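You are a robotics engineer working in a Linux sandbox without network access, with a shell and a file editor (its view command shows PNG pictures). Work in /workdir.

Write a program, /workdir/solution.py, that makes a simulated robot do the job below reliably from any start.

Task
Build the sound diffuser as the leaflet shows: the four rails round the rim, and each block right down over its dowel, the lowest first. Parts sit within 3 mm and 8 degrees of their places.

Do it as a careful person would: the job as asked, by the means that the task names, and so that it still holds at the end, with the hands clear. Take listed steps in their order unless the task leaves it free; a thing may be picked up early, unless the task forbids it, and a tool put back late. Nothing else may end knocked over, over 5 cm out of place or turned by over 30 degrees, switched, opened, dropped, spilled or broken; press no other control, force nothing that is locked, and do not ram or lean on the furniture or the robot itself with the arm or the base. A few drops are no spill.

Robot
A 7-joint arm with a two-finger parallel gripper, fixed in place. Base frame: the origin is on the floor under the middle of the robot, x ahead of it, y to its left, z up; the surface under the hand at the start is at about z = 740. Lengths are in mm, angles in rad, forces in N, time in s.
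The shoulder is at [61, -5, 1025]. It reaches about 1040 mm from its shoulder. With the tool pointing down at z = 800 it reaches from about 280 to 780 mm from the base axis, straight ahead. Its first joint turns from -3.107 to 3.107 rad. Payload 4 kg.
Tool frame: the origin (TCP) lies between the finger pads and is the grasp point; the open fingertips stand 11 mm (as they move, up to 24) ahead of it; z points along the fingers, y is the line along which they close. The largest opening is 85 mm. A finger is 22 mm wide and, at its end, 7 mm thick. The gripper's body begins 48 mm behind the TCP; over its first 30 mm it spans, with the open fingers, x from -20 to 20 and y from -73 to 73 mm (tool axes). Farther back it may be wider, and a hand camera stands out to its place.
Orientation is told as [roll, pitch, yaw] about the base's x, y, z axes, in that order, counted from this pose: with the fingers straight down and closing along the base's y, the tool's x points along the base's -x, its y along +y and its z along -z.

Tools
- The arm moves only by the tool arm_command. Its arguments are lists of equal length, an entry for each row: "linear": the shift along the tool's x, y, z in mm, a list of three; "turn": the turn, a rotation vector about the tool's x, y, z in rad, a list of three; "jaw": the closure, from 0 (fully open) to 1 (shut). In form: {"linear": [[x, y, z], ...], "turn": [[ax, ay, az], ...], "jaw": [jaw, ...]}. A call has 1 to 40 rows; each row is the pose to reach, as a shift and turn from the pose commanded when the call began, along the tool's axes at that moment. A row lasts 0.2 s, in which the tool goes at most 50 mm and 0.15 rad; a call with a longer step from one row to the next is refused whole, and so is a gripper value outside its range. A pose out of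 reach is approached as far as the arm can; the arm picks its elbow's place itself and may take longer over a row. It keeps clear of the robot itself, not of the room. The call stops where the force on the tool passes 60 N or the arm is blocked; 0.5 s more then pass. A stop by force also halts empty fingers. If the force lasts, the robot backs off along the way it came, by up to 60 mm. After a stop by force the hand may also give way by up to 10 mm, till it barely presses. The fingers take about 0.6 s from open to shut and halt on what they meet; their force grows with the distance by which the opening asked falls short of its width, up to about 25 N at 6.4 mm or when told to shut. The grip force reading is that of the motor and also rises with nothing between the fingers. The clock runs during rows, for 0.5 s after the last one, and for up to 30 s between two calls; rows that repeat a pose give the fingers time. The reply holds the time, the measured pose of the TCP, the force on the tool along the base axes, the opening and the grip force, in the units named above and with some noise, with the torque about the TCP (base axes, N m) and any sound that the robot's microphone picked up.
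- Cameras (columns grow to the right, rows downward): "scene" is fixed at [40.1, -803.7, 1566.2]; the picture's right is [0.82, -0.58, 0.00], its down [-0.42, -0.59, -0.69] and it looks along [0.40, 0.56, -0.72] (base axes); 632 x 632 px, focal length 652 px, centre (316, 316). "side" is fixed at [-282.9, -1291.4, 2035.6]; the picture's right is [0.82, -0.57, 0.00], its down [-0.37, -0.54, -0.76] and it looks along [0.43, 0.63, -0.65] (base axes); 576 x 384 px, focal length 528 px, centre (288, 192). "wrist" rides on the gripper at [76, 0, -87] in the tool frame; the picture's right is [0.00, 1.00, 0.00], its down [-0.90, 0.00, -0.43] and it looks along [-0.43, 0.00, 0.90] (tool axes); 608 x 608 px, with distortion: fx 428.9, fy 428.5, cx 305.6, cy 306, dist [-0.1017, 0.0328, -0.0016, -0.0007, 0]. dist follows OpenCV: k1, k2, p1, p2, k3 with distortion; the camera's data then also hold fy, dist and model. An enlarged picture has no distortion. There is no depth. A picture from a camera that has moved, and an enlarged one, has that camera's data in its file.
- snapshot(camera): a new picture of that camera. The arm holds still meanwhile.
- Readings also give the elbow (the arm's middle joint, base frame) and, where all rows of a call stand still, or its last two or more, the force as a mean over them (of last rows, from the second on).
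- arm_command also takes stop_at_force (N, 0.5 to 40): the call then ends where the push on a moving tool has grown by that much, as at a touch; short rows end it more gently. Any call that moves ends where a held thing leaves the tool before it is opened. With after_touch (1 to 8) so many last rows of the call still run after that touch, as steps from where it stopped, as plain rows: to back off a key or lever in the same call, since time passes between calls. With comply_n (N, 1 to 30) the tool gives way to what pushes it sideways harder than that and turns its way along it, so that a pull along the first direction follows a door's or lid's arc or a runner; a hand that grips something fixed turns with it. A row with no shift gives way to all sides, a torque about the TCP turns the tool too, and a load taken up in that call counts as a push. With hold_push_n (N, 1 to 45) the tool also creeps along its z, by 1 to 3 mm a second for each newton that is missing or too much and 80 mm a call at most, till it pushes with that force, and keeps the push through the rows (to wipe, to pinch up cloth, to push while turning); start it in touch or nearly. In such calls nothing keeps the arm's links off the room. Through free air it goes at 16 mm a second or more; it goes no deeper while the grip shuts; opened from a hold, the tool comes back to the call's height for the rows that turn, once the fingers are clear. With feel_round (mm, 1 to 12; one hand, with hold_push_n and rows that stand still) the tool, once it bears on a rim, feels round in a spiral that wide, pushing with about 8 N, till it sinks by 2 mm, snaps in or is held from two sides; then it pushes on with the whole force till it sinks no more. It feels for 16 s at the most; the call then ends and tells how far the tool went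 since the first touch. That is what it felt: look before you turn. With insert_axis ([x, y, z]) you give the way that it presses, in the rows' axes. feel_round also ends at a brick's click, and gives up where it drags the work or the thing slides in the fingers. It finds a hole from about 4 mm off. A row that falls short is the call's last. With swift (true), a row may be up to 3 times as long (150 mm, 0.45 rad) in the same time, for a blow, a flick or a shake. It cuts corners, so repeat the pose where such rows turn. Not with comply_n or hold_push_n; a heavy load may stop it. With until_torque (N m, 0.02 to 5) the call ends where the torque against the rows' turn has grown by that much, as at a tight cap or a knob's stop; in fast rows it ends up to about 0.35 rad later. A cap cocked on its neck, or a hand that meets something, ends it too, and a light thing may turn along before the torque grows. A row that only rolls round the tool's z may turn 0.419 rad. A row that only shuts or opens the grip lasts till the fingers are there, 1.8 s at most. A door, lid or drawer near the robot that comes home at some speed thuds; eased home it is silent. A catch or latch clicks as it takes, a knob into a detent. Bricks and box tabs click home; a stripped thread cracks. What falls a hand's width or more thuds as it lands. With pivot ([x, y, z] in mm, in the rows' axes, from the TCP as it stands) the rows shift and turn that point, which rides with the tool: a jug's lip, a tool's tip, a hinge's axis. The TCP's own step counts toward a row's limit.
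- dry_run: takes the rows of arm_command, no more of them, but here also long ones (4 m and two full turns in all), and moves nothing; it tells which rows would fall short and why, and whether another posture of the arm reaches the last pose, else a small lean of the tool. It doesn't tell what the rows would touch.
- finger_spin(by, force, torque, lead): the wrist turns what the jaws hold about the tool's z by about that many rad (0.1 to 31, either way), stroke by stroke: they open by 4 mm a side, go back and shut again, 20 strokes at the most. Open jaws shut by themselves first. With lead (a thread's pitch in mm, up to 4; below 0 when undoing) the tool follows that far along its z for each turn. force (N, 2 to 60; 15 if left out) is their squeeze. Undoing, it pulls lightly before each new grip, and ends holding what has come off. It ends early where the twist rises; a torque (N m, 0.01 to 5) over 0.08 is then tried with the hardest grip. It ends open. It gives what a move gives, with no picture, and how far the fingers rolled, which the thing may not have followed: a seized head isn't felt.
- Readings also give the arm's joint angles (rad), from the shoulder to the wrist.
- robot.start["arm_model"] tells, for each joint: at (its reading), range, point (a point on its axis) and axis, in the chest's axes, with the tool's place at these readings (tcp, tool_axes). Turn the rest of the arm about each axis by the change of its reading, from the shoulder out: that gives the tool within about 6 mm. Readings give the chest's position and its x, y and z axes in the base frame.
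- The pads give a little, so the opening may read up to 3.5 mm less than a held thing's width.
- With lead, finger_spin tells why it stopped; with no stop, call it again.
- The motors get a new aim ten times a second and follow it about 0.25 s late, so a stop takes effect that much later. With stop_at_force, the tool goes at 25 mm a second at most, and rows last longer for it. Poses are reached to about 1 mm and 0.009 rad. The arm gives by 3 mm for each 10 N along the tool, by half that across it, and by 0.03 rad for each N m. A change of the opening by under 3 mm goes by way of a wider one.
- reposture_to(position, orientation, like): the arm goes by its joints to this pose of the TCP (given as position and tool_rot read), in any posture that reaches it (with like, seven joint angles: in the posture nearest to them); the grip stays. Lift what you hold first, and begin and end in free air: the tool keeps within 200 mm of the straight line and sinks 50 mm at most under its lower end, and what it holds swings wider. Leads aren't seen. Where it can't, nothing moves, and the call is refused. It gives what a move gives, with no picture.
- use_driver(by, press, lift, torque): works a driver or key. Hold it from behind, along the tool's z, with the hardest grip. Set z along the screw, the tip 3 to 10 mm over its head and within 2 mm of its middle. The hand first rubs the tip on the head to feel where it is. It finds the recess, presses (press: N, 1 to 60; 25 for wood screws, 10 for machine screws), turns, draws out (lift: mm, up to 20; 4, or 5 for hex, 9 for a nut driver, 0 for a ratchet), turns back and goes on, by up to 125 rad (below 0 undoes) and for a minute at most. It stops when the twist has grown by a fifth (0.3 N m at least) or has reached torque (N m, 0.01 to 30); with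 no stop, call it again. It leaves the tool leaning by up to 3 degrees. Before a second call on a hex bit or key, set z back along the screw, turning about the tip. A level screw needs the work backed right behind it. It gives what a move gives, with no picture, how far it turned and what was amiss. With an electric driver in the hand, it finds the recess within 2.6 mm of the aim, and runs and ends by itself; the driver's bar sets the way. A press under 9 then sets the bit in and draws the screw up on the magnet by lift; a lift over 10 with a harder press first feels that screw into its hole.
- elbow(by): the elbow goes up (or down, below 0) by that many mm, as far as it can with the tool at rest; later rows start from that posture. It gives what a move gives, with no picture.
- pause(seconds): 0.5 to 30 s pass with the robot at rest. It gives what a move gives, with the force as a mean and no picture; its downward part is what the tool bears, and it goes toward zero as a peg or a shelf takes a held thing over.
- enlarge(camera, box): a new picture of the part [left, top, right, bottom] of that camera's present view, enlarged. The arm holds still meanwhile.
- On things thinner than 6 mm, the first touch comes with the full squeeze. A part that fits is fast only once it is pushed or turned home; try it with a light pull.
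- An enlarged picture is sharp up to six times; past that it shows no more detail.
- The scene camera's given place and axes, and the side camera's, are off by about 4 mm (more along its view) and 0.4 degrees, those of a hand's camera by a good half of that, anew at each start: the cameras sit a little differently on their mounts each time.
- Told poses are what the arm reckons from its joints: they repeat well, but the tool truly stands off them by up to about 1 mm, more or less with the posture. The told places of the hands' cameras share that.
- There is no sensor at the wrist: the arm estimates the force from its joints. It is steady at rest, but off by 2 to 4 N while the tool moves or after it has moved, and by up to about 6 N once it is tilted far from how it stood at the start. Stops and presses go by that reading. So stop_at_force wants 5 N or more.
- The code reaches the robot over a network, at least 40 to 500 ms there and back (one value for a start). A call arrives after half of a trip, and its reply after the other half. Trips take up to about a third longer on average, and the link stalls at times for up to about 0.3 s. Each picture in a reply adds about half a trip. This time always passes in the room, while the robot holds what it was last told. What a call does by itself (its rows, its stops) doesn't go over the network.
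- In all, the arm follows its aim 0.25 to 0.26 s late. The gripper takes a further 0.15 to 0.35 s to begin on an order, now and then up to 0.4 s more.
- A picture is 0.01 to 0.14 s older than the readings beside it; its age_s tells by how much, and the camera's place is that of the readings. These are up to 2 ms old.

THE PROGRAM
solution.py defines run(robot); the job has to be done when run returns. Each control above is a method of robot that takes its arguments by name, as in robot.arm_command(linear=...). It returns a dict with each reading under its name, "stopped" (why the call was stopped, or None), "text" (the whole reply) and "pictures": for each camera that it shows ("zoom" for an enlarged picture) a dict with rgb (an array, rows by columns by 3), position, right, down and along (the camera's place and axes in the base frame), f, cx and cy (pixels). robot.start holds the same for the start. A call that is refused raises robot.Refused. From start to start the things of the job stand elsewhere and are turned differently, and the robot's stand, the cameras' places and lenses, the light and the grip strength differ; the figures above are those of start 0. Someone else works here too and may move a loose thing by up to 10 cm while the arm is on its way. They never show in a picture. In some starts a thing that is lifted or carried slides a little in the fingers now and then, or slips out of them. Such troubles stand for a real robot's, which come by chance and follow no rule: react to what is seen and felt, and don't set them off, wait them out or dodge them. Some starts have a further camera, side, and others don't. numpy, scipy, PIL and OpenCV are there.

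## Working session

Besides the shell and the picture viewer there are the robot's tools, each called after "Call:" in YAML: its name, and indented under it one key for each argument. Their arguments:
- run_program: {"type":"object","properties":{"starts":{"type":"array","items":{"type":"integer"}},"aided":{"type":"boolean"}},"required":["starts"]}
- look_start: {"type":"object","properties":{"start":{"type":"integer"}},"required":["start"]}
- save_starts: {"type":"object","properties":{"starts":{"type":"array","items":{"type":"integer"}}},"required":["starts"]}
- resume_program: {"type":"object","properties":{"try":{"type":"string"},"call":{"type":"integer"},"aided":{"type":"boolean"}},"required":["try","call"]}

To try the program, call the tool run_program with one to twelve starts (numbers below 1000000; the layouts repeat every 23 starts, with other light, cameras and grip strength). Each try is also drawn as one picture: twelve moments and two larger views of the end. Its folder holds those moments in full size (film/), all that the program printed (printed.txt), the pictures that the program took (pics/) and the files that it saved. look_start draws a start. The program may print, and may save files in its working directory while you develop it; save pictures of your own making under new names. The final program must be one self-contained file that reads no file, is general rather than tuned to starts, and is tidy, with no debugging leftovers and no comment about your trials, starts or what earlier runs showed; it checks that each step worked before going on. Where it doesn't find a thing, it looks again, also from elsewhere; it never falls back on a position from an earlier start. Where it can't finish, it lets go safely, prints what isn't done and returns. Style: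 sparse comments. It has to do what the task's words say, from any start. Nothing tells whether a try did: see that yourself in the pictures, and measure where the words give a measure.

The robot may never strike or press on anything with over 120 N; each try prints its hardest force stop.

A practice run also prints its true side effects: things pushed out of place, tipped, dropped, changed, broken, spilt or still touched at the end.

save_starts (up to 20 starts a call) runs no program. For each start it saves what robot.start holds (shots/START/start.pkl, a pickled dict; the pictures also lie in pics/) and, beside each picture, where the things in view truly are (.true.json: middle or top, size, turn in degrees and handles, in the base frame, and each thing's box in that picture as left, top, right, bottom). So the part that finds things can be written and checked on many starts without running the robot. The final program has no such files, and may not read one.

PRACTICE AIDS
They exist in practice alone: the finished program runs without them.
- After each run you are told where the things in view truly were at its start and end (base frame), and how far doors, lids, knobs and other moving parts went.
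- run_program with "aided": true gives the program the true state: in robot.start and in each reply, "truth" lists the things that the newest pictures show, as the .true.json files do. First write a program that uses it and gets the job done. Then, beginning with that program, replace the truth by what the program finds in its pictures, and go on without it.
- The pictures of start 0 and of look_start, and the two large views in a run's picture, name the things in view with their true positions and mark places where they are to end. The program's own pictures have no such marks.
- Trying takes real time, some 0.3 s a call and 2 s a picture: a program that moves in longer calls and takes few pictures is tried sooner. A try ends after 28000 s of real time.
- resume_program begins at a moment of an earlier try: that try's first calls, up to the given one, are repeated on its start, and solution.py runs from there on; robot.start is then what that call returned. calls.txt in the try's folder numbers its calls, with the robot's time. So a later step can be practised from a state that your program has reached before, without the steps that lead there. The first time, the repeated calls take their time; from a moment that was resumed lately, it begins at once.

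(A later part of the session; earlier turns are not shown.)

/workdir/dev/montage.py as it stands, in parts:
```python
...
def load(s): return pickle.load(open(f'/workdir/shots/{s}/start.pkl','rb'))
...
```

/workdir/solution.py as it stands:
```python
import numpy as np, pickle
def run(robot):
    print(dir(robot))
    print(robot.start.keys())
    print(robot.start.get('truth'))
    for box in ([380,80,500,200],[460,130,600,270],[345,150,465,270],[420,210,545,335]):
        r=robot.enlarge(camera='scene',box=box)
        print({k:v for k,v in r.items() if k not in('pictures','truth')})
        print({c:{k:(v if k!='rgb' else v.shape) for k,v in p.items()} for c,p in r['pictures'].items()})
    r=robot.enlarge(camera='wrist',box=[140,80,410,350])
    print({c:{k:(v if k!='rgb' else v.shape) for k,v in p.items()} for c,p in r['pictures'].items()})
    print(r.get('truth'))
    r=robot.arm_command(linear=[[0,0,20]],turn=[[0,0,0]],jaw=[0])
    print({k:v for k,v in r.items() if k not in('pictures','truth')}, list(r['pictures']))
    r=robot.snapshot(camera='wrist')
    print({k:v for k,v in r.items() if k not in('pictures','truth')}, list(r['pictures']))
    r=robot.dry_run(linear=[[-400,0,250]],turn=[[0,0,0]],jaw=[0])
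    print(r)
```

View /workdir/view/m1.png

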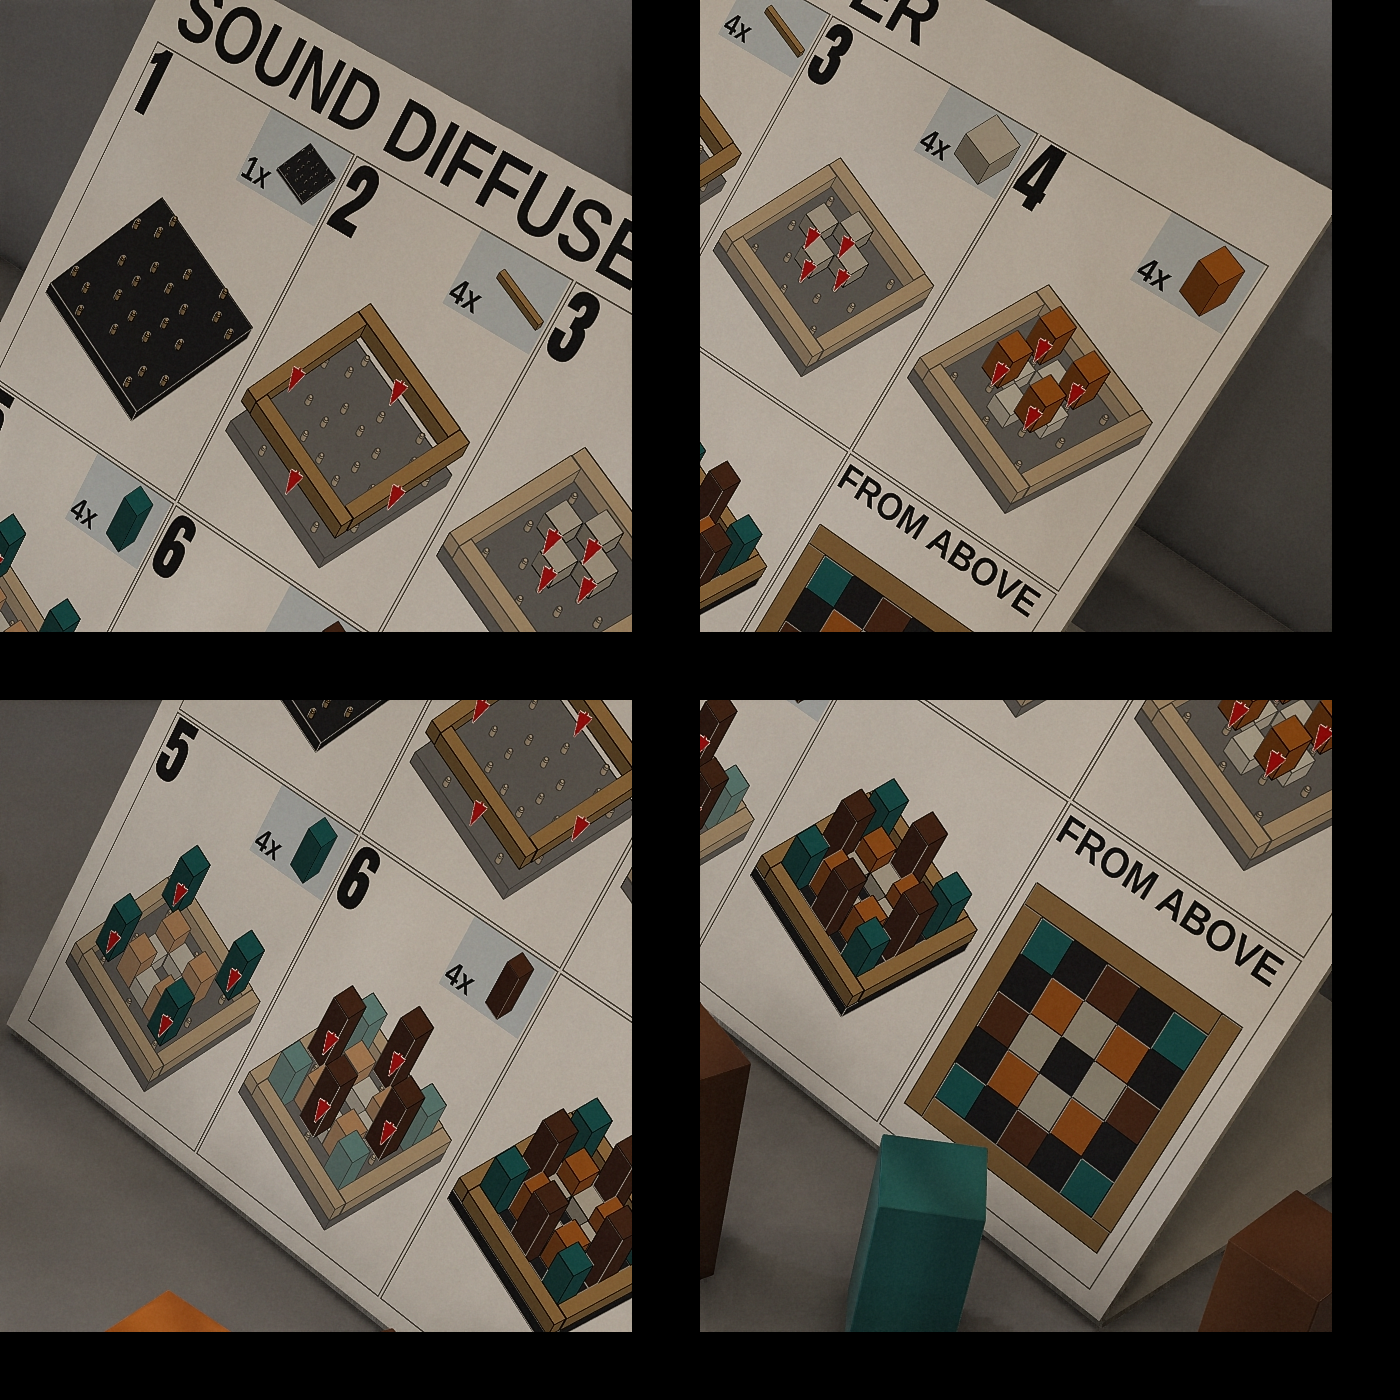

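View /workdir/runs/004_start0/pics/005_zoom.png

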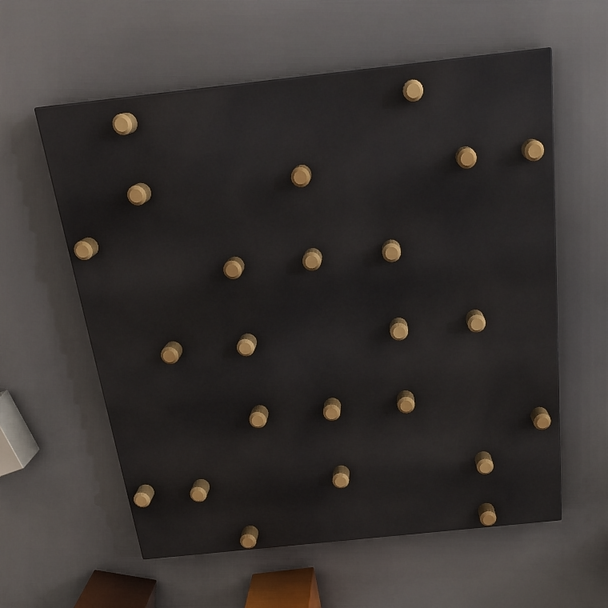

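View /workdir/runs/004_start0/film.png

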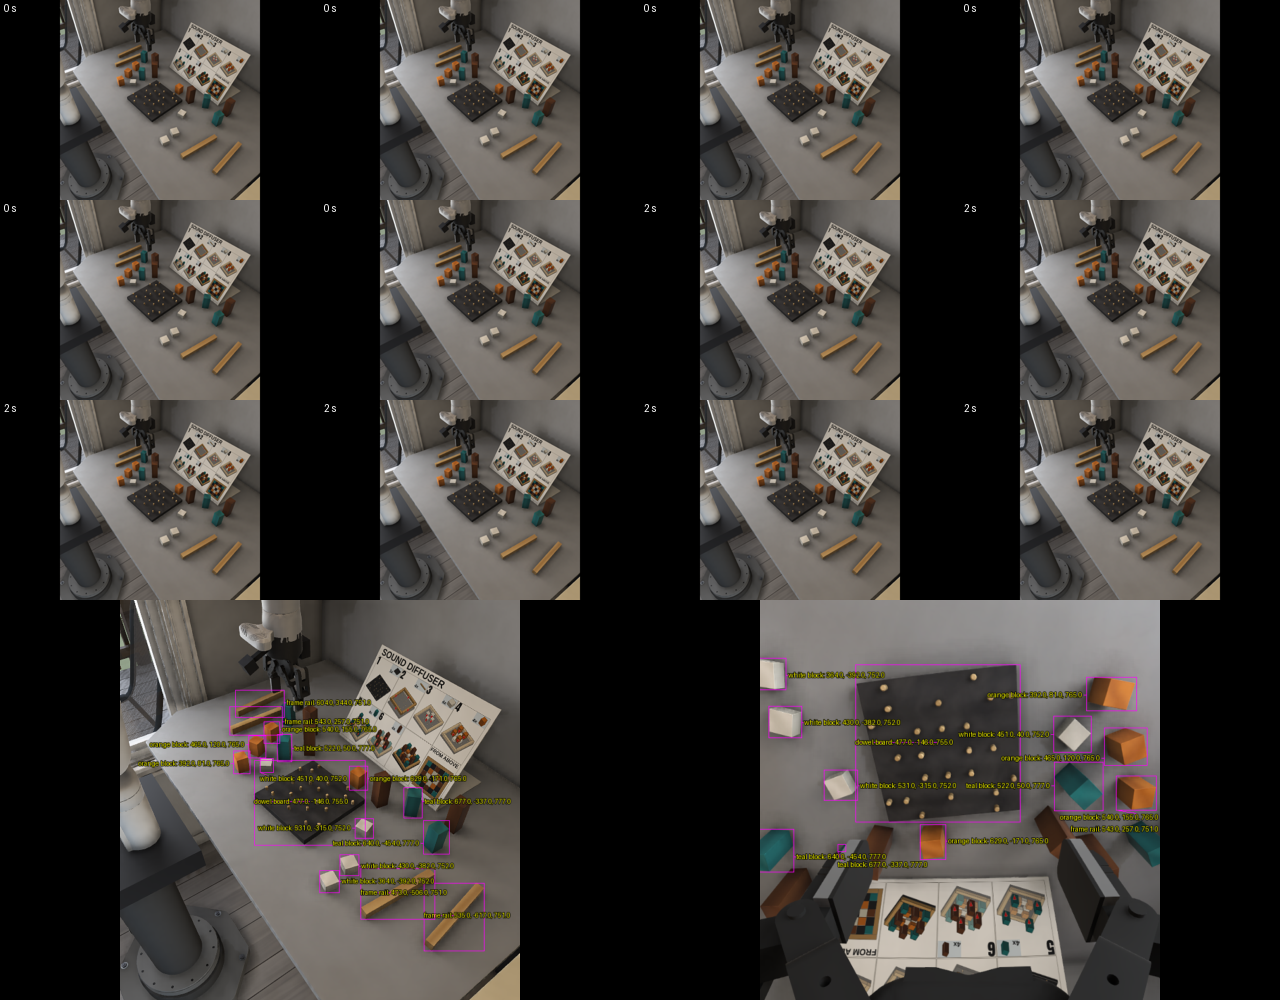

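```bash
cd /workdir; python3 - <<'E'
import json, numpy as np, pickle
# layout statistics from the listed things
for s in range(23):
    T=json.load(open(f'/workdir/shots/{s}/pics/000_scene.true.json'))['things']
    b=T[0]
    bl=[t for t in T if 'block' in t['name']]
    P=np.array([t['centre'][:2] for t in bl])
    D=np.linalg.norm(P[:,None]-P[None],axis=2)+np.eye(len(P))*1e3
    R=[t for t in T if 'rail' in t['name']]
    print(s,'board r',int(np.hypot(*b['centre'][:2])),'minD',int(D.min()),'block r',int(np.hypot(*P.T).min()),int(np.hypot(*P.T).max()),'rails',[(int(np.hypot(*t['centre'][:2])),int(np.degrees(np.arctan2(t['centre'][1],t['centre'][0]))),int(t['yaw'])) for t in R], set(t['name'] for t in T)-{'dowel board','frame rail','white block','orange block','teal block'})
E
```

```text
0 board r 498 minD 66 block r 400 784 rails [(816, -49, 9), (692, -46, -4), (600, 25, 1), (695, 29, 6)] set()
1 board r 636 minD 62 block r 418 763 rails [(923, -48, 117), (814, -43, -6), (661, 17, -4), (596, 28, -19)] set()
2 board r 653 minD 61 block r 421 759 rails [(683, -52, 61), (780, -39, -6), (636, 22, -5), (615, 30, -7)] set()
3 board r 644 minD 70 block r 430 756 rails [(929, -37, 4), (788, -39, -1), (719, 18, 3), (586, 33, 7)] set()
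4 board r 550 minD 64 block r 401 677 rails [(577, -43, -26), (662, -27, 0), (710, 40, 2), (852, 36, 4)] set()
5 board r 588 minD 65 block r 351 708 rails [(856, -46, -64), (742, -42, 1), (645, 23, -2), (729, 25, 3)] set()
6 board r 626 minD 56 block r 458 771 rails [(807, -51, -136), (885, -37, 0), (592, 25, 3), (591, 31, 8)] set()
7 board r 532 minD 57 block r 366 766 rails [(929, -48, -41), (872, -40, -17), (573, 19, 5), (623, 28, 144)] set()
8 board r 652 minD 65 block r 476 733 rails [(724, -51, 33), (701, -41, 5), (741, 23, 8), (618, 37, 1)] set()
9 board r 497 minD 63 block r 385 685 rails [(791, -28, -1), (595, -36, 11), (687, 42, 8), (790, 47, -146)] set()
10 board r 634 minD 58 block r 466 747 rails [(741, -35, -157), (648, -28, 174), (765, 36, 0), (751, 44, 167)] set()
11 board r 549 minD 59 block r 364 722 rails [(847, -52, 126), (830, -41, -1), (572, 19, 3), (741, 23, -176)] set()
12 board r 637 minD 57 block r 401 798 rails [(933, -54, -146), (889, -47, -176), (559, 10, 6), (703, 14, 3)] set()
13 board r 551 minD 68 block r 384 784 rails [(903, -47, 7), (803, -49, -2), (663, 12, 13), (750, 21, -1)] set()
14 board r 583 minD 62 block r 374 758 rails [(851, -55, -15), (825, -42, -7), (675, 17, -3), (758, 24, 143)] set()
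15 board r 650 minD 63 block r 446 696 rails [(624, -85, -49), (802, -72, -51), (695, -10, -44), (727, -7, -45)] set()
16 board r 655 minD 76 block r 399 761 rails [(818, -47, -158), (646, -47, 159), (680, 26, -3), (714, 31, 0)] set()
17 board r 637 minD 72 block r 419 805 rails [(880, -48, 1), (896, -39, -5), (629, 18, 4), (685, 22, -4)] set()
18 board r 630 minD 66 block r 448 754 rails [(702, -51, -116), (837, -33, 5), (620, 31, 6), (833, 28, -50)] set()
19 board r 557 minD 58 block r 407 817 rails [(873, -56, 66), (920, -42, 6), (603, 16, 15), (644, 28, 153)] set()
20 board r 611 minD 57 block r 436 761 rails [(731, -78, -52), (648, -76, 133), (725, -11, -46), (735, -4, -61)] set()
21 board r 399 minD 56 block r 430 626 rails [(700, -50, -161), (691, -41, 2), (592, 30, -2), (626, 38, -1)] set()
22 board r 563 minD 77 block r 363 641 rails [(768, -37, 3), (641, -39, -9), (707, 32, -7), (830, 35, -173)] set()
```

```bash
cd /workdir; cat > dev/base.py <<'E'
import numpy as np, cv2, pickle
from scipy.spatial.transform import Rotation as Rot
DOWN=np.diag([-1.,1,-1])
def rotz(a): return Rot.from_rotvec([0,0,a]).as_matrix()
def roty(a): return Rot.from_rotvec([0,a,0]).as_matrix()
def hand(yaw,tilt=0.): return rotz(yaw)@roty(-tilt)@DOWN
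class Arm:
    def __init__(s,robot):
        s.r=robot; s.jaw=0.; s.read(robot.start); s.log=[]
    def read(s,r):
        s.last=r
        s.p=np.array(r['position'],float); s.R=Rot.from_euler('xyz',r['tool_rot']).as_matrix()@DOWN
    def rows(s,way,step=45,turn=0.14):
        L=[];T=[];p,R=s.p,s.R
        for q,Q in way:
            q=np.array(q,float); Q=R if Q is None else Q
            w=Rot.from_matrix(R.T@Q).as_rotvec()
            n=max(1,int(np.ceil(max(np.linalg.norm(q-p)/step,np.linalg.norm(w)/turn))))
            for i in range(1,n+1):
                L.append((s.R.T@(p+(q-p)*i/n-s.p)).tolist())
                T.append(Rot.from_matrix(s.R.T@R@Rot.from_rotvec(w*i/n).as_matrix()).as_rotvec().tolist())
            p,R=q,Q
        return L,T
    def go(s,way,step=45,jaw=None,hold=0,**kw):
        if jaw is not None: s.jaw=jaw
        L,T=s.rows(way,step)
        L+=[L[-1]]*hold; T+=[T[-1]]*hold
        r=s.r.arm_command(linear=L,turn=T,jaw=[s.jaw]*len(L),**kw)
        s.read(r)
        q,Q=way[-1]
        e=np.round(s.p-np.array(q),1)
        er=np.round(Rot.from_matrix(s.R@Q.T).as_rotvec(),3) if Q is not None else None
        print('go t',r['t'],np.round(q,1),'err',e,er,'F',r['ft_force'],'w',r['gripper_width'],r['finger_force'],'stop',r['stopped'],'q',r['joint angles'],r.get("joints allow a turn about the tool's z of"))
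        return r
    def snap(s,cam='wrist',tag=''):
        p=s.r.snapshot(camera=cam)['pictures'][cam]
        s.log.append((tag,cam,p,s.p.copy(),s.R.copy(),s.last['gripper_width'])); return p
    def zoom(s,cam,box,tag=''):
        p=s.r.enlarge(camera=cam,box=[int(b) for b in box])['pictures']['zoom']
        s.log.append((tag,cam+'zoom',p,s.p.copy(),s.R.copy(),s.last['gripper_width'])); return p
    def save(s): pickle.dump(s.log,open('log.pkl','wb'))
def proj(p,X):
    X=np.atleast_2d(X)-np.array(p['position'])
    c=X@np.array([p['right'],p['down'],p['along']]).T
    x,y=c[:,0]/c[:,2],c[:,1]/c[:,2]
    if 'dist' in p:
        k1,k2,p1,p2,k3=p['dist']; r2=x*x+y*y; g=1+k1*r2+k2*r2*r2
        x,y=x*g+2*p1*x*y+p2*(r2+2*x*x), y*g+p1*(r2+2*y*y)+2*p2*x*y
    return np.c_[p['f']*x+p['cx'],p.get('fy',p['f'])*y+p['cy']]
E
cat dev/base.py > solution.py; cat >> solution.py <<'E'
def run(robot):
    a=Arm(robot); sc=robot.start['pictures']['scene']
    B=np.array([477,-146,771.])
    for yaw,tilt,d in [(0,0,300),(0,-0.4,300),(0,0,230),(0.8,0,260),(1.57,0,260),(2.4,0,260),(3.0,0,260),(1.57,-0.4,300),(0,0,260),(-0.8,0,260)]:
        R=hand(yaw,tilt)
        axis=R@np.array([-0.43+0.15*0.9,0,0.9+0.15*0.43]); axis/=np.linalg.norm(axis)
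        p=B-axis*d-R@np.array([76,0,-87])
        a.go([(p,R)])
        a.snap(tag='board')
        a.zoom('wrist',[100,30,510,440],tag='board')
    for yaw in (0.96,0.96+1.57):
        P=np.array([380,-330,950.])
        a.go([(P,hand(yaw))])
        u=proj(sc,P+[0,0,110])[0]
        a.zoom('scene',[u[0]-130,u[1]-130,u[0]+130,u[1]+130],tag='hand')
        if yaw<1:
            for j in (0.3,0.5,0.7,1.0,0):
                a.go([(P,hand(yaw))],jaw=j,hold=3)
                u=proj(sc,P+[0,0,40])[0]
                a.zoom('scene',[u[0]-80,u[1]-80,u[0]+80,u[1]+80],tag='jaw')
                a.snap(tag='jaw')
    a.save()
E
```

```text
(no output)
```

Call:
run_program:
  starts: [0]
  aided: true

```text
start 0: the program ran to its end; ended at 38 s after 49 calls; force stops 0; side effects: none; picture: runs/005_start0/film.png
truly, at the start (base frame, mm): dowel board middle [477.0, -146.0, 755.0], turned 96.0 degrees; frame rail middle [535.0, -617.0, 751.0], turned 9.0 degrees; frame rail middle [473.0, -506.0, 751.0], turned -4.0 degrees; frame rail middle [543.0, 257.0, 751.0], turned 1.0 degrees; frame rail middle [604.0, 344.0, 751.0], turned 6.0 degrees; white block middle [531.0, -315.0, 752.0], turned -71.0 degrees; white block middle [430.0, -382.0, 752.0], turned -106.0 degrees; white block middle [451.0, 40.0, 752.0], turned 52.0 degrees; white block middle [364.0, -392.0, 752.0], turned -101.0 degrees; orange block middle [392.0, 81.0, 765.0], turned -98.0 degrees; orange block middle [629.0, -171.0, 765.0], turned -83.0 degrees; orange block middle [540.0, 155.0, 765.0], turned -83.0 degrees; orange block middle [465.0, 120.0, 765.0], turned -157.0 degrees; teal block middle [677.0, -337.0, 777.0], turned -46.0 degrees; teal block middle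 [522.0, 50.0, 777.0], turned 138.0 degrees; teal block middle [640.0, -454.0, 777.0], turned -93.0 degrees
truly, at the end (base frame, mm): dowel board middle [477.0, -146.0, 755.0], turned 96.0 degrees; frame rail middle [535.0, -617.0, 751.0], turned 9.0 degrees; frame rail middle [473.0, -506.0, 751.0], turned -4.0 degrees; frame rail middle [543.0, 257.0, 751.0], turned 1.0 degrees; frame rail middle [604.0, 344.0, 751.0], turned 6.0 degrees; white block middle [531.0, -315.0, 752.0], turned -71.0 degrees; white block middle [430.0, -382.0, 752.0], turned -106.0 degrees; white block middle [451.0, 40.0, 752.0], turned 52.0 degrees; white block middle [364.0, -392.0, 752.0], turned -101.0 degrees; orange block middle [392.0, 81.0, 765.0], turned -98.0 degrees; orange block middle [629.0, -171.0, 765.0], turned -83.0 degrees; orange block middle [540.0, 155.0, 765.0], turned -83.0 degrees; orange block middle [465.0, 120.0, 765.0], turned -157.0 degrees; teal block middle [677.0, -337.0, 777.0], turned -46.0 degrees; teal block middle [522.0, 50.0, 777.0], turned 138.0 degrees; teal block middle [640.0, -454.0, 777.0], turned -93.0 degrees
 w 85.1 0.0 stop None q [0.141, 0.487, 0.705, 1.714, -0.354, 1.073, -1.663] [2.094, -6.109]
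go t 9.2 [ 477.  -146.   932.6] err [-0.2 -0.2  0.5] [-0.002  0.005  0.002] F [-0.3, -0.6, 0.0] w 85.1 0.1 stop None q [0.014, 0.454, 0.51, 1.707, -0.246, 1.049, -0.995] [2.793, -5.411]
go t 11.3 [ 477.  -146.   932.6] err [ 0.1  0.3 -0.7] [-0.003 -0.003 -0.002] F [-2.8, 1.3, 0.3] w 85.1 0.0 stop None q [-0.124, 0.431, 0.304, 1.712, -0.147, 1.018, -0.267] [3.665, -4.538]
go t 13.3 [ 477.  -146.   932.6] err [-0.3 -0.1  1. ] [-0.002  0.     0.   ] F [0.1, 1.3, 2.6] w 85.1 0.0 stop None q [-0.229, 0.426, 0.157, 1.702, -0.073, 1.021, 0.271] [4.363, -3.84]
go t 16.5 [477.1 -79.  959.7] err [-0.3 -0.2 -0.5] [ 0.002 -0.002 -0.002] F [0.2, 1.0, 1.9] w 85.1 0.1 stop None q [0.532, 0.414, 0.607, 1.784, 0.197, 1.007, -1.646] [2.793, -5.585]
go t 19.9 [ 477.  -146.   932.6] err [-0.2 -0.4 -0.3] [ 0.002  0.002 -0.   ] F [-1.4, 1.8, 3.3] w 85.1 0.0 stop None q [0.222, 0.522, 0.845, 1.717, -0.431, 1.103, -2.384] [1.222, -6.283]
go t 22.1 [ 477.  -146.   932.6] err [0.7 1.1 0.2] [0.    0.    0.004] F [-2.3, -0.2, -0.1] w 85.1 0.1 stop None q [0.387, 0.644, 1.166, 1.723, -0.632, 1.208, -2.993] [0.524, -6.283]
go t 25.7 [ 380. -330.  950.] err [-0.4 -0.2  0.1] [ 0.002 -0.002  0.003] F [0.4, 0.2, -0.7] w 85.1 0.1 stop None q [-0.349, 0.499, 0.691, 1.625, -0.346, 1.143, -1.052] [2.618, -5.411]
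go t 27.3 [ 380. -330.  950.] err [-0.4 -0.1 -0.1] [ 0.002 -0.    -0.005] F [-1.0, -0.1, -0.4] w 59.2 0.0 stop None q [-0.346, 0.501, 0.695, 1.623, -0.346, 1.145, -1.063] [2.618, -5.411]
go t 29.1 [ 380. -330.  950.] err [ 0.5 -0.6 -0.1] [-0.005  0.006  0.003] F [-1.4, 0.4, -0.4] w 41.9 0.1 stop None q [-0.34, 0.503, 0.695, 1.621, -0.339, 1.141, -1.063] [2.618, -5.411]
go t 30.9 [ 380. -330.  950.] err [0.4 0.8 0.1] [ 0.002 -0.001  0.003] F [-2.3, -1.3, 1.1] w 25.3 0.0 stop None q [-0.346, 0.499, 0.691, 1.625, -0.344, 1.143, -1.058] [2.618, -5.411]
go t 32.7 [ 380. -330.  950.] err [-0.2  0.  -0.1] [ 0.003  0.    -0.005] F [-0.3, -0.6, -0.1] w 0.0 19.3 stop None q [-0.346, 0.501, 0.695, 1.623, -0.346, 1.145, -1.063] [2.618, -5.411]
go t 34.5 [ 380. -330.  950.] err [-0.3 -0.1  0.2] [-0.002 -0.007  0.002] F [-0.5, 0.5, -0.9] w 84.8 0.1 stop None q [-0.347, 0.494, 0.693, 1.632, -0.346, 1.134, -1.054] [2.618, -5.411]
go t 37.9 [ 380. -330.  950.] err [ 0.1 -0.5  0.2] [-0.006  0.002  0.004] F [-1.4, 0.8, -0.1] w 84.8 0.1 stop None q [-0.595, 0.449, 0.304, 1.614, -0.141, 1.098, 0.326] [4.189, -3.84]
```

```bash
cd /workdir; ls runs/005_start0 | head; python3 - <<'E'
import pickle, numpy as np, cv2
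from PIL import Image
for s in range(0,40,3):
    d=pickle.load(open(f'/workdir/shots/{s}/start.pkl','rb')); print(s,d['position'],d['tool_rot'],d['joint angles'])
L=pickle.load(open('/workdir/runs/005_start0/log.pkl','rb'))
ims=[cv2.resize(l[2]['rgb'],(632,632)) for l in L if l[1]=='scenezoom']
ims=[ims[0],ims[6],ims[5],ims[1],ims[2],ims[4]]
Image.fromarray(np.vstack([np.hstack(ims[i:i+3]) for i in (0,3)])).save('view/m1.png')
E
```

```text
calls.txt
film
film.png
log.pkl
pics
printed.txt
solution.py
0 [441.0, -120.7, 1092.2] [0.0, 0.0, 0.0] [0.195, 0.227, 0.656, 1.491, -0.138, 1.47, -2.681]
3 [537.5, -79.2, 1036.8] [0.0, 0.0, 0.0] [0.284, 0.487, 0.744, 1.354, -0.326, 1.422, -2.695]
6 [480.3, -254.7, 1072.5] [-0.002, -0.002, 0.002] [-0.178, 0.469, 0.632, 1.23, -0.271, 1.522, -2.372]
9 [464.6, 282.0, 989.4] [0.0, 0.0, 0.0] [0.393, 0.51, -0.346, 1.4, 0.175, 1.262, 2.389]
12 [432.0, 158.7, 1074.0] [0.0, -0.002, -0.002] [-0.195, 0.323, -0.829, 1.491, 0.241, 1.431, 2.499]
15 [139.8, -486.6, 998.0] [0.0, 0.0, 0.0] [-1.232, 0.478, 0.288, 1.4, -0.138, 1.283, -1.614]
18 [314.8, 310.0, 1001.6] [0.0, 0.0, -0.002] [0.791, 0.271, -0.115, 1.691, 0.033, 1.182, 2.227]
21 [504.0, -202.3, 993.7] [0.0, 0.0, -0.002] [-0.028, 0.511, 0.651, 1.438, -0.312, 1.297, -2.442]
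24 [465.3, -185.8, 1060.5] [-0.002, 0.002, 0.002] [0.003, 0.36, 0.641, 1.426, -0.213, 1.426, -2.503]
27 [419.9, 179.7, 993.8] [0.0, 0.0, -0.002] [-0.031, 0.349, -0.663, 1.691, 0.229, 1.18, 2.449]
30 [543.6, 0.6, 995.6] [0.0, 0.0, -0.002] [-0.524, 0.618, -0.916, 1.41, 0.49, 1.353, 2.733]
33 [309.8, 340.3, 1015.1] [0.002, -0.002, 0.002] [0.932, 0.3, -0.002, 1.602, 0.0, 1.237, 2.208]
36 [457.9, -41.5, 1042.4] [0.002, 0.0, 0.0] [2.142, -0.876, 1.319, 1.632, 0.85, 1.723, 2.361]
39 [437.1, -142.8, 1062.0] [0.002, -0.002, -0.002] [-0.04, 0.232, 0.419, 1.557, -0.098, 1.374, -2.674]
```

View /workdir/view/m1.png

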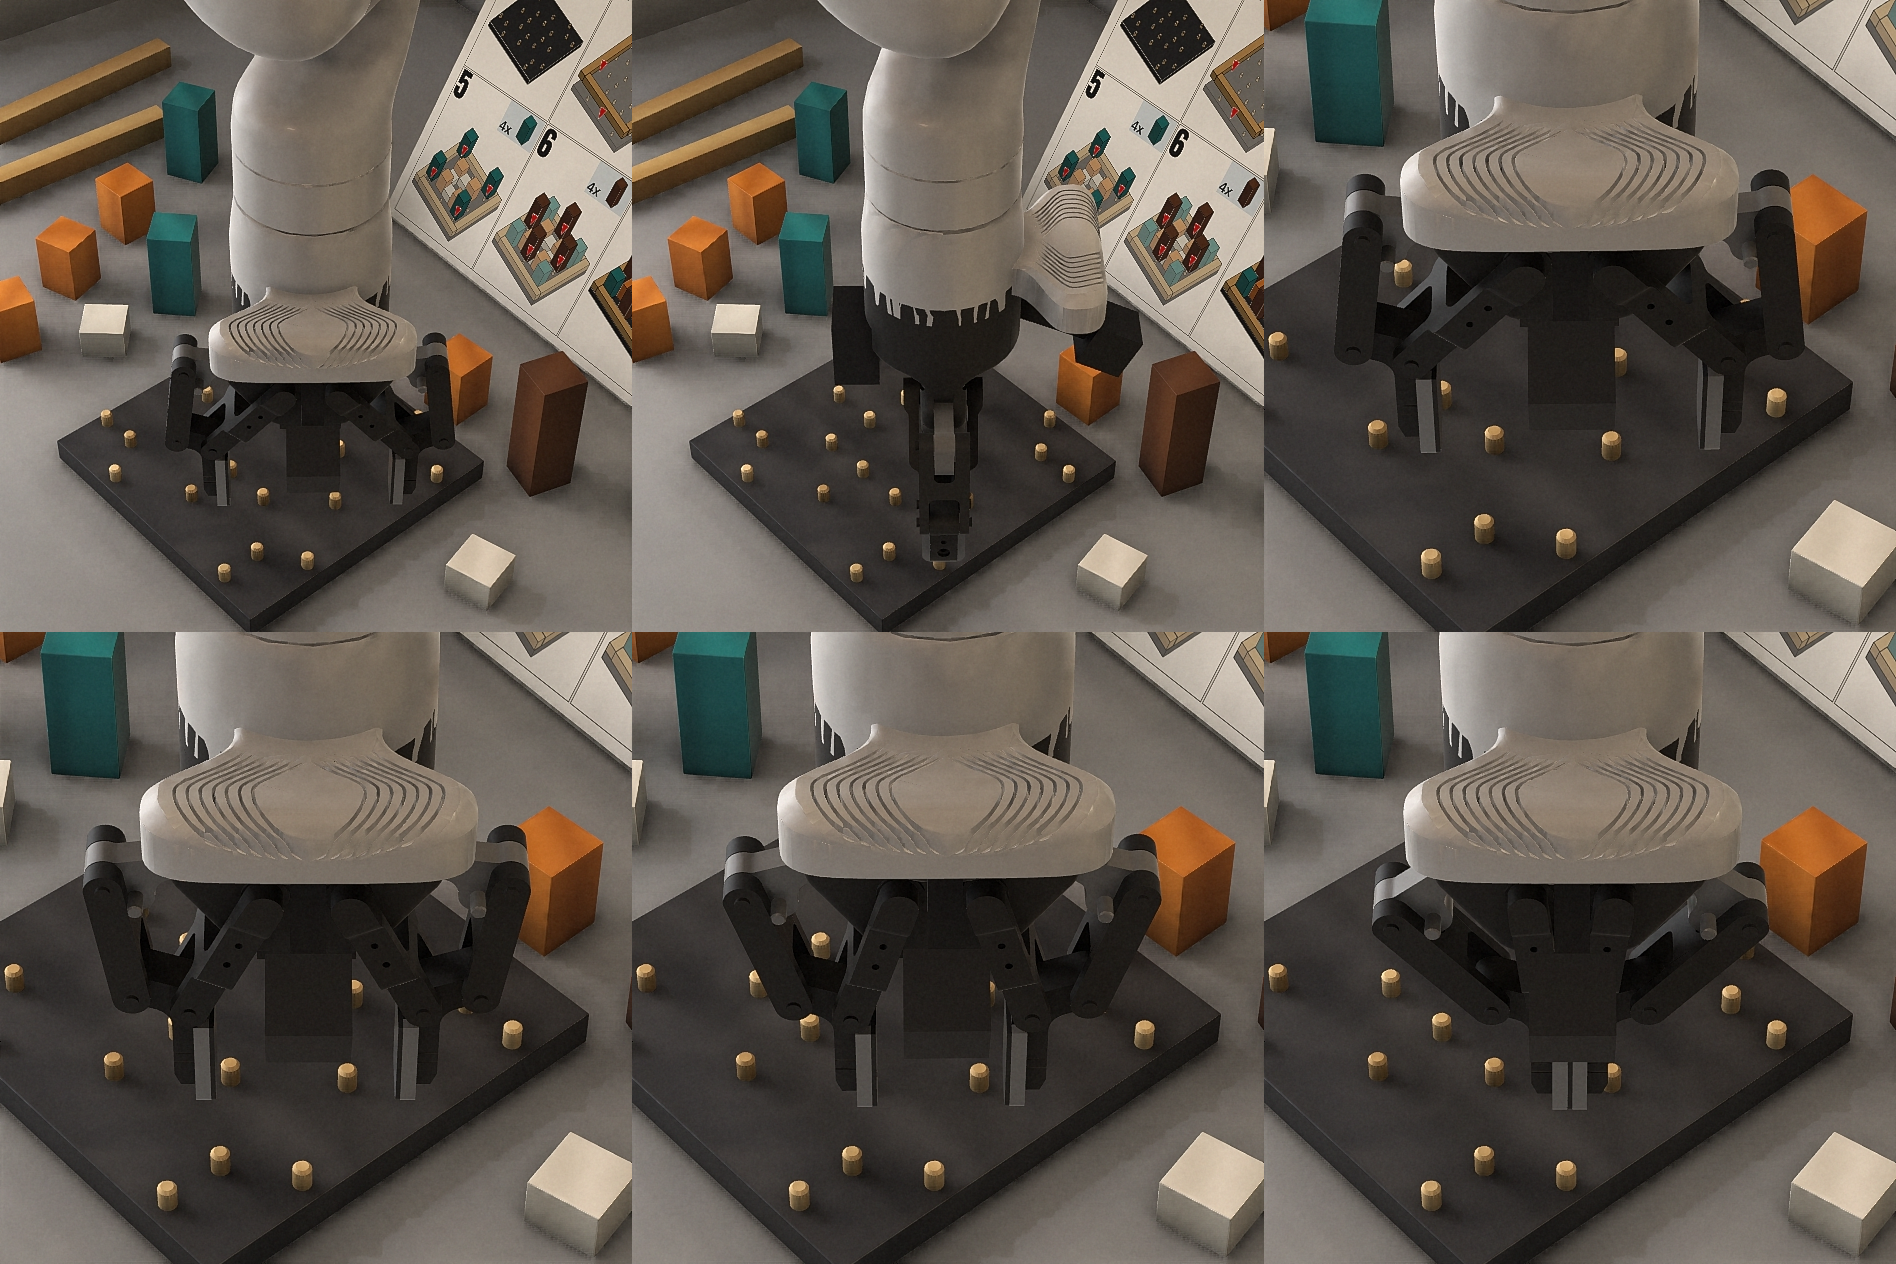

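```bash
cd /workdir; python3 - <<'E'
import pickle, numpy as np, cv2
from PIL import Image
L=pickle.load(open('/workdir/runs/005_start0/log.pkl','rb'))
Z=[l for l in L if l[1]=='wristzoom']
S=[l for l in L if l[1]=='wrist']
ims=[Z[1][2]['rgb'],Z[2][2]['rgb'],S[12][2]['rgb']]
Image.fromarray(np.hstack(ims)).save('view/m1.png')
for l in S:
    p=l[2]; Rc=np.array([p['right'],p['down'],p['along']]).T
    print(np.round(l[4].T@(p['position']-l[3]),2), np.round((l[4].T@Rc).ravel(),4))
for l in Z[:3]: print({k:v for k,v in l[2].items() if k in('f','cx','cy')})
E
```

```text
[ 76.17  -0.21 -86.15] [ 7.000e-04 -9.017e-01 -4.324e-01  1.000e+00  6.000e-04  3.000e-04
  0.000e+00 -4.324e-01  9.017e-01]
[ 75.03   0.57 -86.13] [ 2.500e-03 -9.031e-01 -4.292e-01  1.000e+00  2.000e-03  1.700e-03
 -7.000e-04 -4.292e-01  9.031e-01]
[ 7.583e+01 -6.000e-02 -8.715e+01] [ 1.200e-03 -9.028e-01 -4.300e-01  1.000e+00  1.800e-03 -8.000e-04
  1.400e-03 -4.300e-01  9.028e-01]
[ 75.66   0.5  -86.8 ] [-9.000e-04 -9.018e-01 -4.321e-01  1.000e+00 -2.000e-04 -1.500e-03
  1.200e-03 -4.321e-01  9.018e-01]
[ 75.87   0.33 -86.95] [-4.000e-04 -9.022e-01 -4.312e-01  1.000e+00  4.000e-04 -2.000e-03
  2.000e-03 -4.312e-01  9.022e-01]
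[ 75.56   0.39 -86.8 ] [ 1.800e-03 -9.031e-01 -4.295e-01  9.999e-01  1.900e-03  2.000e-04
  6.000e-04 -4.295e-01  9.031e-01]
[ 75.56   0.21 -86.8 ] [ 5.000e-04 -9.033e-01 -4.291e-01  1.000e+00  8.000e-04 -5.000e-04
  9.000e-04 -4.291e-01  9.033e-01]
[ 75.56  -0.11 -87.34] [ 7.000e-04 -9.025e-01 -4.308e-01  1.000e+00  6.000e-04  3.000e-04
  0.000e+00 -4.308e-01  9.025e-01]
[ 75.87   0.17 -87.15] [ 2.600e-03 -9.018e-01 -4.319e-01  1.000e+00  2.400e-03  1.300e-03
 -2.000e-04 -4.319e-01  9.018e-01]
[ 76.02  -0.17 -87.  ] [-1.200e-03 -9.023e-01 -4.312e-01  1.000e+00 -1.200e-03 -4.000e-04
 -2.000e-04 -4.311e-01  9.023e-01]
[ 75.85   0.19 -87.25] [-6.000e-04 -9.026e-01 -4.305e-01  9.999e-01 -1.000e-04 -1.200e-03
  9.000e-04 -4.305e-01  9.026e-01]
[ 7.578e+01  2.000e-02 -8.697e+01] [-0.000e+00 -9.025e-01 -4.308e-01  1.000e+00  7.000e-04 -1.700e-03
  1.700e-03 -4.308e-01  9.024e-01]
[ 76.01   0.24 -86.95] [ 0.0000e+00 -9.0250e-01 -4.3070e-01  1.0001e+00  1.0000e-04 -0.0000e+00
 -0.0000e+00 -4.3070e-01  9.0260e-01]
[ 75.75   0.48 -87.15] [-7.000e-04 -9.025e-01 -4.307e-01  1.000e+00  2.000e-04 -1.900e-03
  1.800e-03 -4.307e-01  9.025e-01]
[ 75.77   0.09 -87.05] [-7.000e-04 -9.025e-01 -4.308e-01  1.000e+00 -1.000e-04 -1.700e-03
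  1.500e-03 -4.309e-01  9.024e-01]
{'f': 601.7, 'cx': 304.2, 'cy': 411.0}
{'f': 601.7, 'cx': 304.2, 'cy': 411.0}
{'f': 601.7, 'cx': 304.2, 'cy': 411.0}
```

View /workdir/view/m1.png

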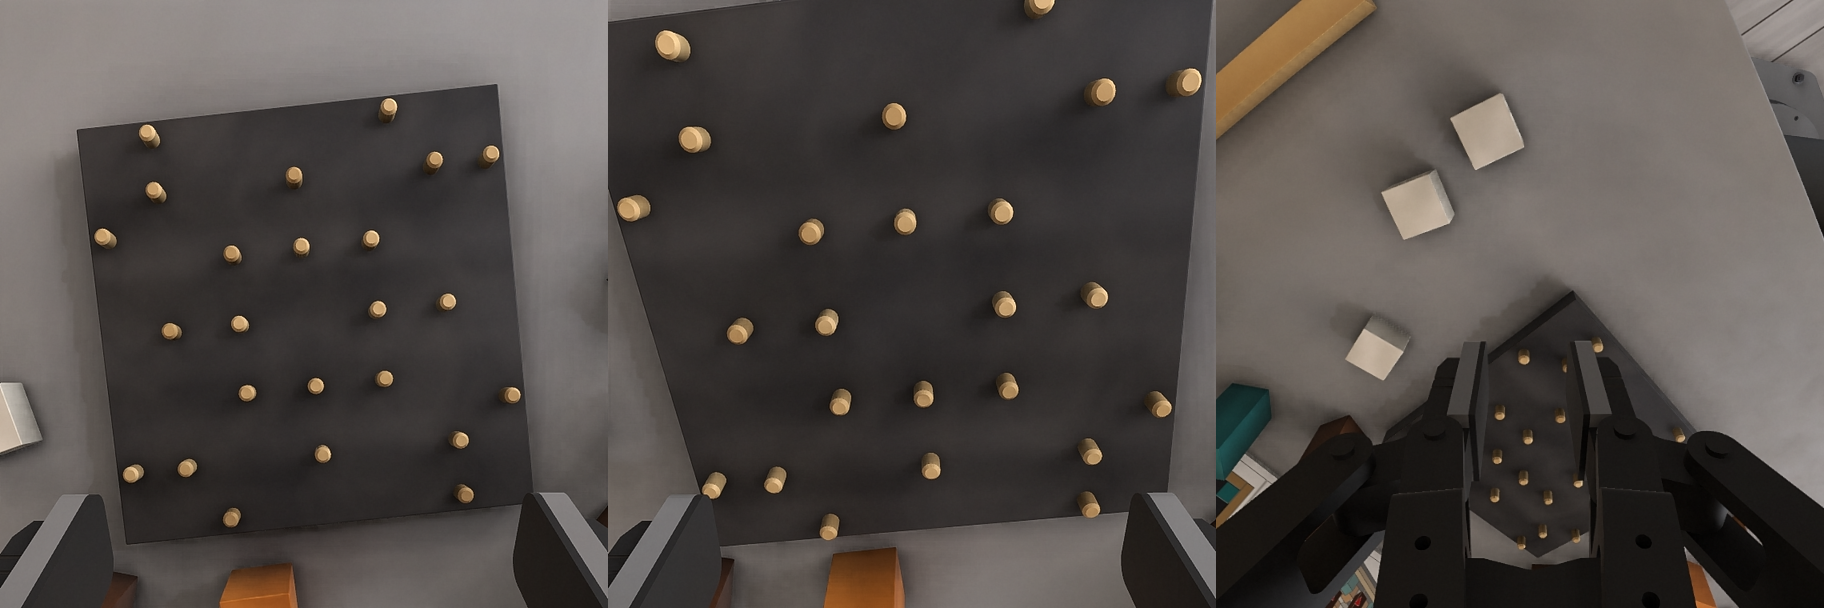

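```bash
cd /workdir; cat > dev/ba0.py <<'E'
import sys; sys.path.insert(0,'/workdir/dev')
from base import *
from scipy.optimize import least_squares
from scipy import ndimage as ndi
np.set_printoptions(suppress=True,precision=2,linewidth=150)
L=pickle.load(open('/workdir/runs/005_start0/log.pkl','rb'))
Z=[l[2] for l in L if l[1]=='wristzoom']
def discs(p,z=771,res=0.2):
    xs=np.arange(477-140,477+140,res); ys=np.arange(-146-140,-146+140,res)
    X,Y=np.meshgrid(xs,ys); uv=proj(p,np.c_[X.ravel(),Y.ravel(),np.full(X.size,z)]).astype(np.float32)
    g=cv2.remap(p['rgb'][...,0].astype(np.float32),uv[:,0].reshape(X.shape),uv[:,1].reshape(X.shape),cv2.INTER_CUBIC)
    ok=((uv>12)&(uv<596)).all(1).reshape(X.shape)
    k=np.hypot(*np.mgrid[-30:31,-30:31])*res
    K=-(k-2.7)*np.exp(-(k-2.7)**2/(2*0.5**2)); K-=K.mean()*0; K[K>0]/=K[K>0].sum(); K[K<0]/=-K[K<0].sum()
    s=cv2.filter2D(g,-1,K.astype(np.float32))*ok
    m=(s==ndi.maximum_filter(s,60))&(s>15)
    return np.array([[X[i,j],Y[i,j],z] for i,j in zip(*np.nonzero(m))])
D=[discs(p) for p in Z]
ref=D[1]; Rb=rotz(np.radians(6))
loc=(ref-[477,-146,0])@Rb
ref=ref[np.abs(loc[:,:2]).max(1)<104]; print(len(ref))
obs=[]
for k,(p,d) in enumerate(zip(Z,D)):
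    for i,r in enumerate(ref):
        e=np.linalg.norm(d-r,axis=1)
        if e.min()<8: obs.append((k,i,proj(p,d[e.argmin()])[0]))
def cam(p,x,dp=np.zeros(3)):
    Rc=np.array([p['right'],p['down'],p['along']]).T
    R2=Rc@Rot.from_rotvec(x[3:6]).as_matrix()
    q=dict(p); q['position']=p['position']+Rc@x[:3]+dp; q['right'],q['down'],q['along']=R2.T
    return q
def res(x,free):
    P=x[6:6+3*len(ref)].reshape(-1,3); dp=x[6+3*len(ref):].reshape(-1,3)
    C=[cam(p,x,dp[k]) for k,p in enumerate(Z)]
    return np.r_[np.concatenate([proj(C[k],P[i])[0]-u for k,i,u in obs]),dp.ravel()*free]
for free in (100,0.5):
    s=least_squares(res,np.r_[np.zeros(6),ref.ravel(),np.zeros(3*len(Z))],loss='soft_l1',f_scale=0.5,args=(free,))
    r=s.fun[:2*len(obs)]
    print('handeye',s.x[:3],np.degrees(s.x[3:6]),'rms',np.median(np.abs(r))*1.48)
    print(s.x[6+3*len(ref):].reshape(-1,3))
P=s.x[6:6+3*len(ref)].reshape(-1,3)
c=P.mean(0); print(c)
best=min(np.radians(np.arange(0,12,0.02)),key=lambda a:np.sort(np.abs((((P-c)@rotz(a))[:,:2]+17.5)%35-17.5).sum(1))[:16].sum())
print(np.degrees(best)); print((P-c)@rotz(best))
E
python3 dev/ba0.py
```

```text
25
handeye [-3.13  3.01 -9.05] [ 0.04  0.36 -0.7 ] rms 0.7454572743221962
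[[-0. -0.  0.]
 [ 0.  0.  0.]
 [ 0.  0.  0.]
 [-0. -0. -0.]
 [-0.  0. -0.]
 [-0.  0.  0.]
 [ 0.  0. -0.]
 [ 0. -0. -0.]
 [-0. -0. -0.]
 [ 0. -0. -0.]]
handeye [-2.96  1.8  -6.75] [-0.11  0.3  -0.49] rms 0.5150378952563721
[[-0.41 -0.07  0.46]
 [ 0.22  0.2   0.6 ]
 [-0.08  0.13  0.54]
 [-0.2  -0.28  0.44]
 [-0.23  0.32 -0.5 ]
 [ 0.01  0.29  0.07]
 [ 0.17  0.18  0.04]
 [ 0.04 -0.28 -1.07]
 [-0.16 -0.28  0.04]
 [ 0.76 -0.21 -1.25]]
[ 473.01 -149.13  771.16]
9.26
[[-97.43 -94.57   8.85]
 [-50.39 -92.28   2.26]
 [ 69.45 -97.17   2.74]
 [-97.39 -61.9   -0.38]
 [-69.96 -63.16  -1.93]
 [  0.68 -66.39   0.32]
 [ 70.8  -69.22   1.37]
 [-33.24 -29.33  -2.76]
 [ 99.79 -50.68   0.99]
 [  2.07 -30.84  -3.78]
 [ 37.62 -33.04   1.01]
 [-66.65   7.01  -1.5 ]
 [-31.23   5.45  -1.03]
 [ 39.61   2.17   0.2 ]
 [ 74.68   0.62   0.38]
 [-29.4   40.7   -0.84]
 [  5.88  39.06  -0.63]
 [ 41.38  37.44  -0.54]
 [-92.44  58.49  -1.08]
 [-63.34  77.41  -1.1 ]
 [  7.72  74.1   -0.34]
 [ 78.09  70.42   0.72]
 [106.4   69.98  -1.3 ]
 [-61.87 105.74  -1.2 ]
 [ 59.16  99.99  -0.44]]
```

```bash
cd /workdir; cat dev/base.py > solution.py; cat >> solution.py <<'E'
def run(robot):
    a=Arm(robot); sc=robot.start['pictures']['scene']
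    P=np.array([440,-146,850.]); R=hand(0.3)
    a.go([(P,R)])
    for i in range(5):
        r=robot.pause(seconds=0.5); print('pause',r['position'],r['tool_rot'],r['ft_force'],r['joint angles'])
    for i in range(6):
        r=robot.arm_command(linear=[[0,0,0]]*2,turn=[[0,0,0]]*2,jaw=[0]*2); print('zero',r['position'],r['tool_rot'],r['ft_force'],r['joint angles'])
    for i in range(6):
        r=robot.arm_command(linear=[[0,0.5,0]]*2,turn=[[0,0,0]]*2,jaw=[0]*2); print('half',r['position'],r['tool_rot'],r['ft_force'],r['joint angles'])
    for i in range(4):
        p=robot.snapshot(camera='wrist')['pictures']['wrist']; print('snap',p['position'],p['along'])
    a.read(r)
    a.go([([440,-146,830],R)])
    p=a.snap()
    u=proj(p,[512,-142,765])[0]
    a.zoom('wrist',[u[0]-50,u[1]-50,u[0]+50,u[1]+50])
    u=proj(p,[378,-100,765])[0]
    a.zoom('wrist',[u[0]-50,max(0,u[1]-50),u[0]+50,max(0,u[1]-50)+100])
    for (x,y,yaw,w,zg) in [(430,-382,np.radians(-106+90),34,772),(473,-506,np.radians(-4),20,770)]:
        R=hand(yaw)
        a.go([([a.p[0],a.p[1],900],None),([x,y,900],R)],jaw=0.35)
        a.go([([x,y,zg],R)],step=25)
        a.snap()
        a.go([([x,y,zg],R)],jaw=1,hold=4)
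        a.snap()
        a.go([([x,y,900],R)],step=25)
        a.snap()
        P=np.array([330,-480,1150.])
        d=sc['position']-P
        Q=hand(np.arctan2(d[1],d[0])+0.9,1.45)
        a.go([([x,y,1100],R),(P,Q)])
        u=proj(sc,a.p+a.R[:,2]*25)[0]; h=52 if w>30 else 130
        print(u)
        u=np.clip(u,h,632-h)
        a.zoom('scene',[u[0]-h,u[1]-h,u[0]+h,u[1]+h])
        a.go([([x,y,1100],R),([x,y,900],R)])
        a.go([([x,y,zg+10],R)])
        a.go([([x,y,zg-10],R)],stop_at_force=8)
        a.go([(a.p,R)],jaw=0.35,hold=3)
    a.go([(a.p+[0,0,100],R)])
    a.save()
E
```

```text
(no output)
```

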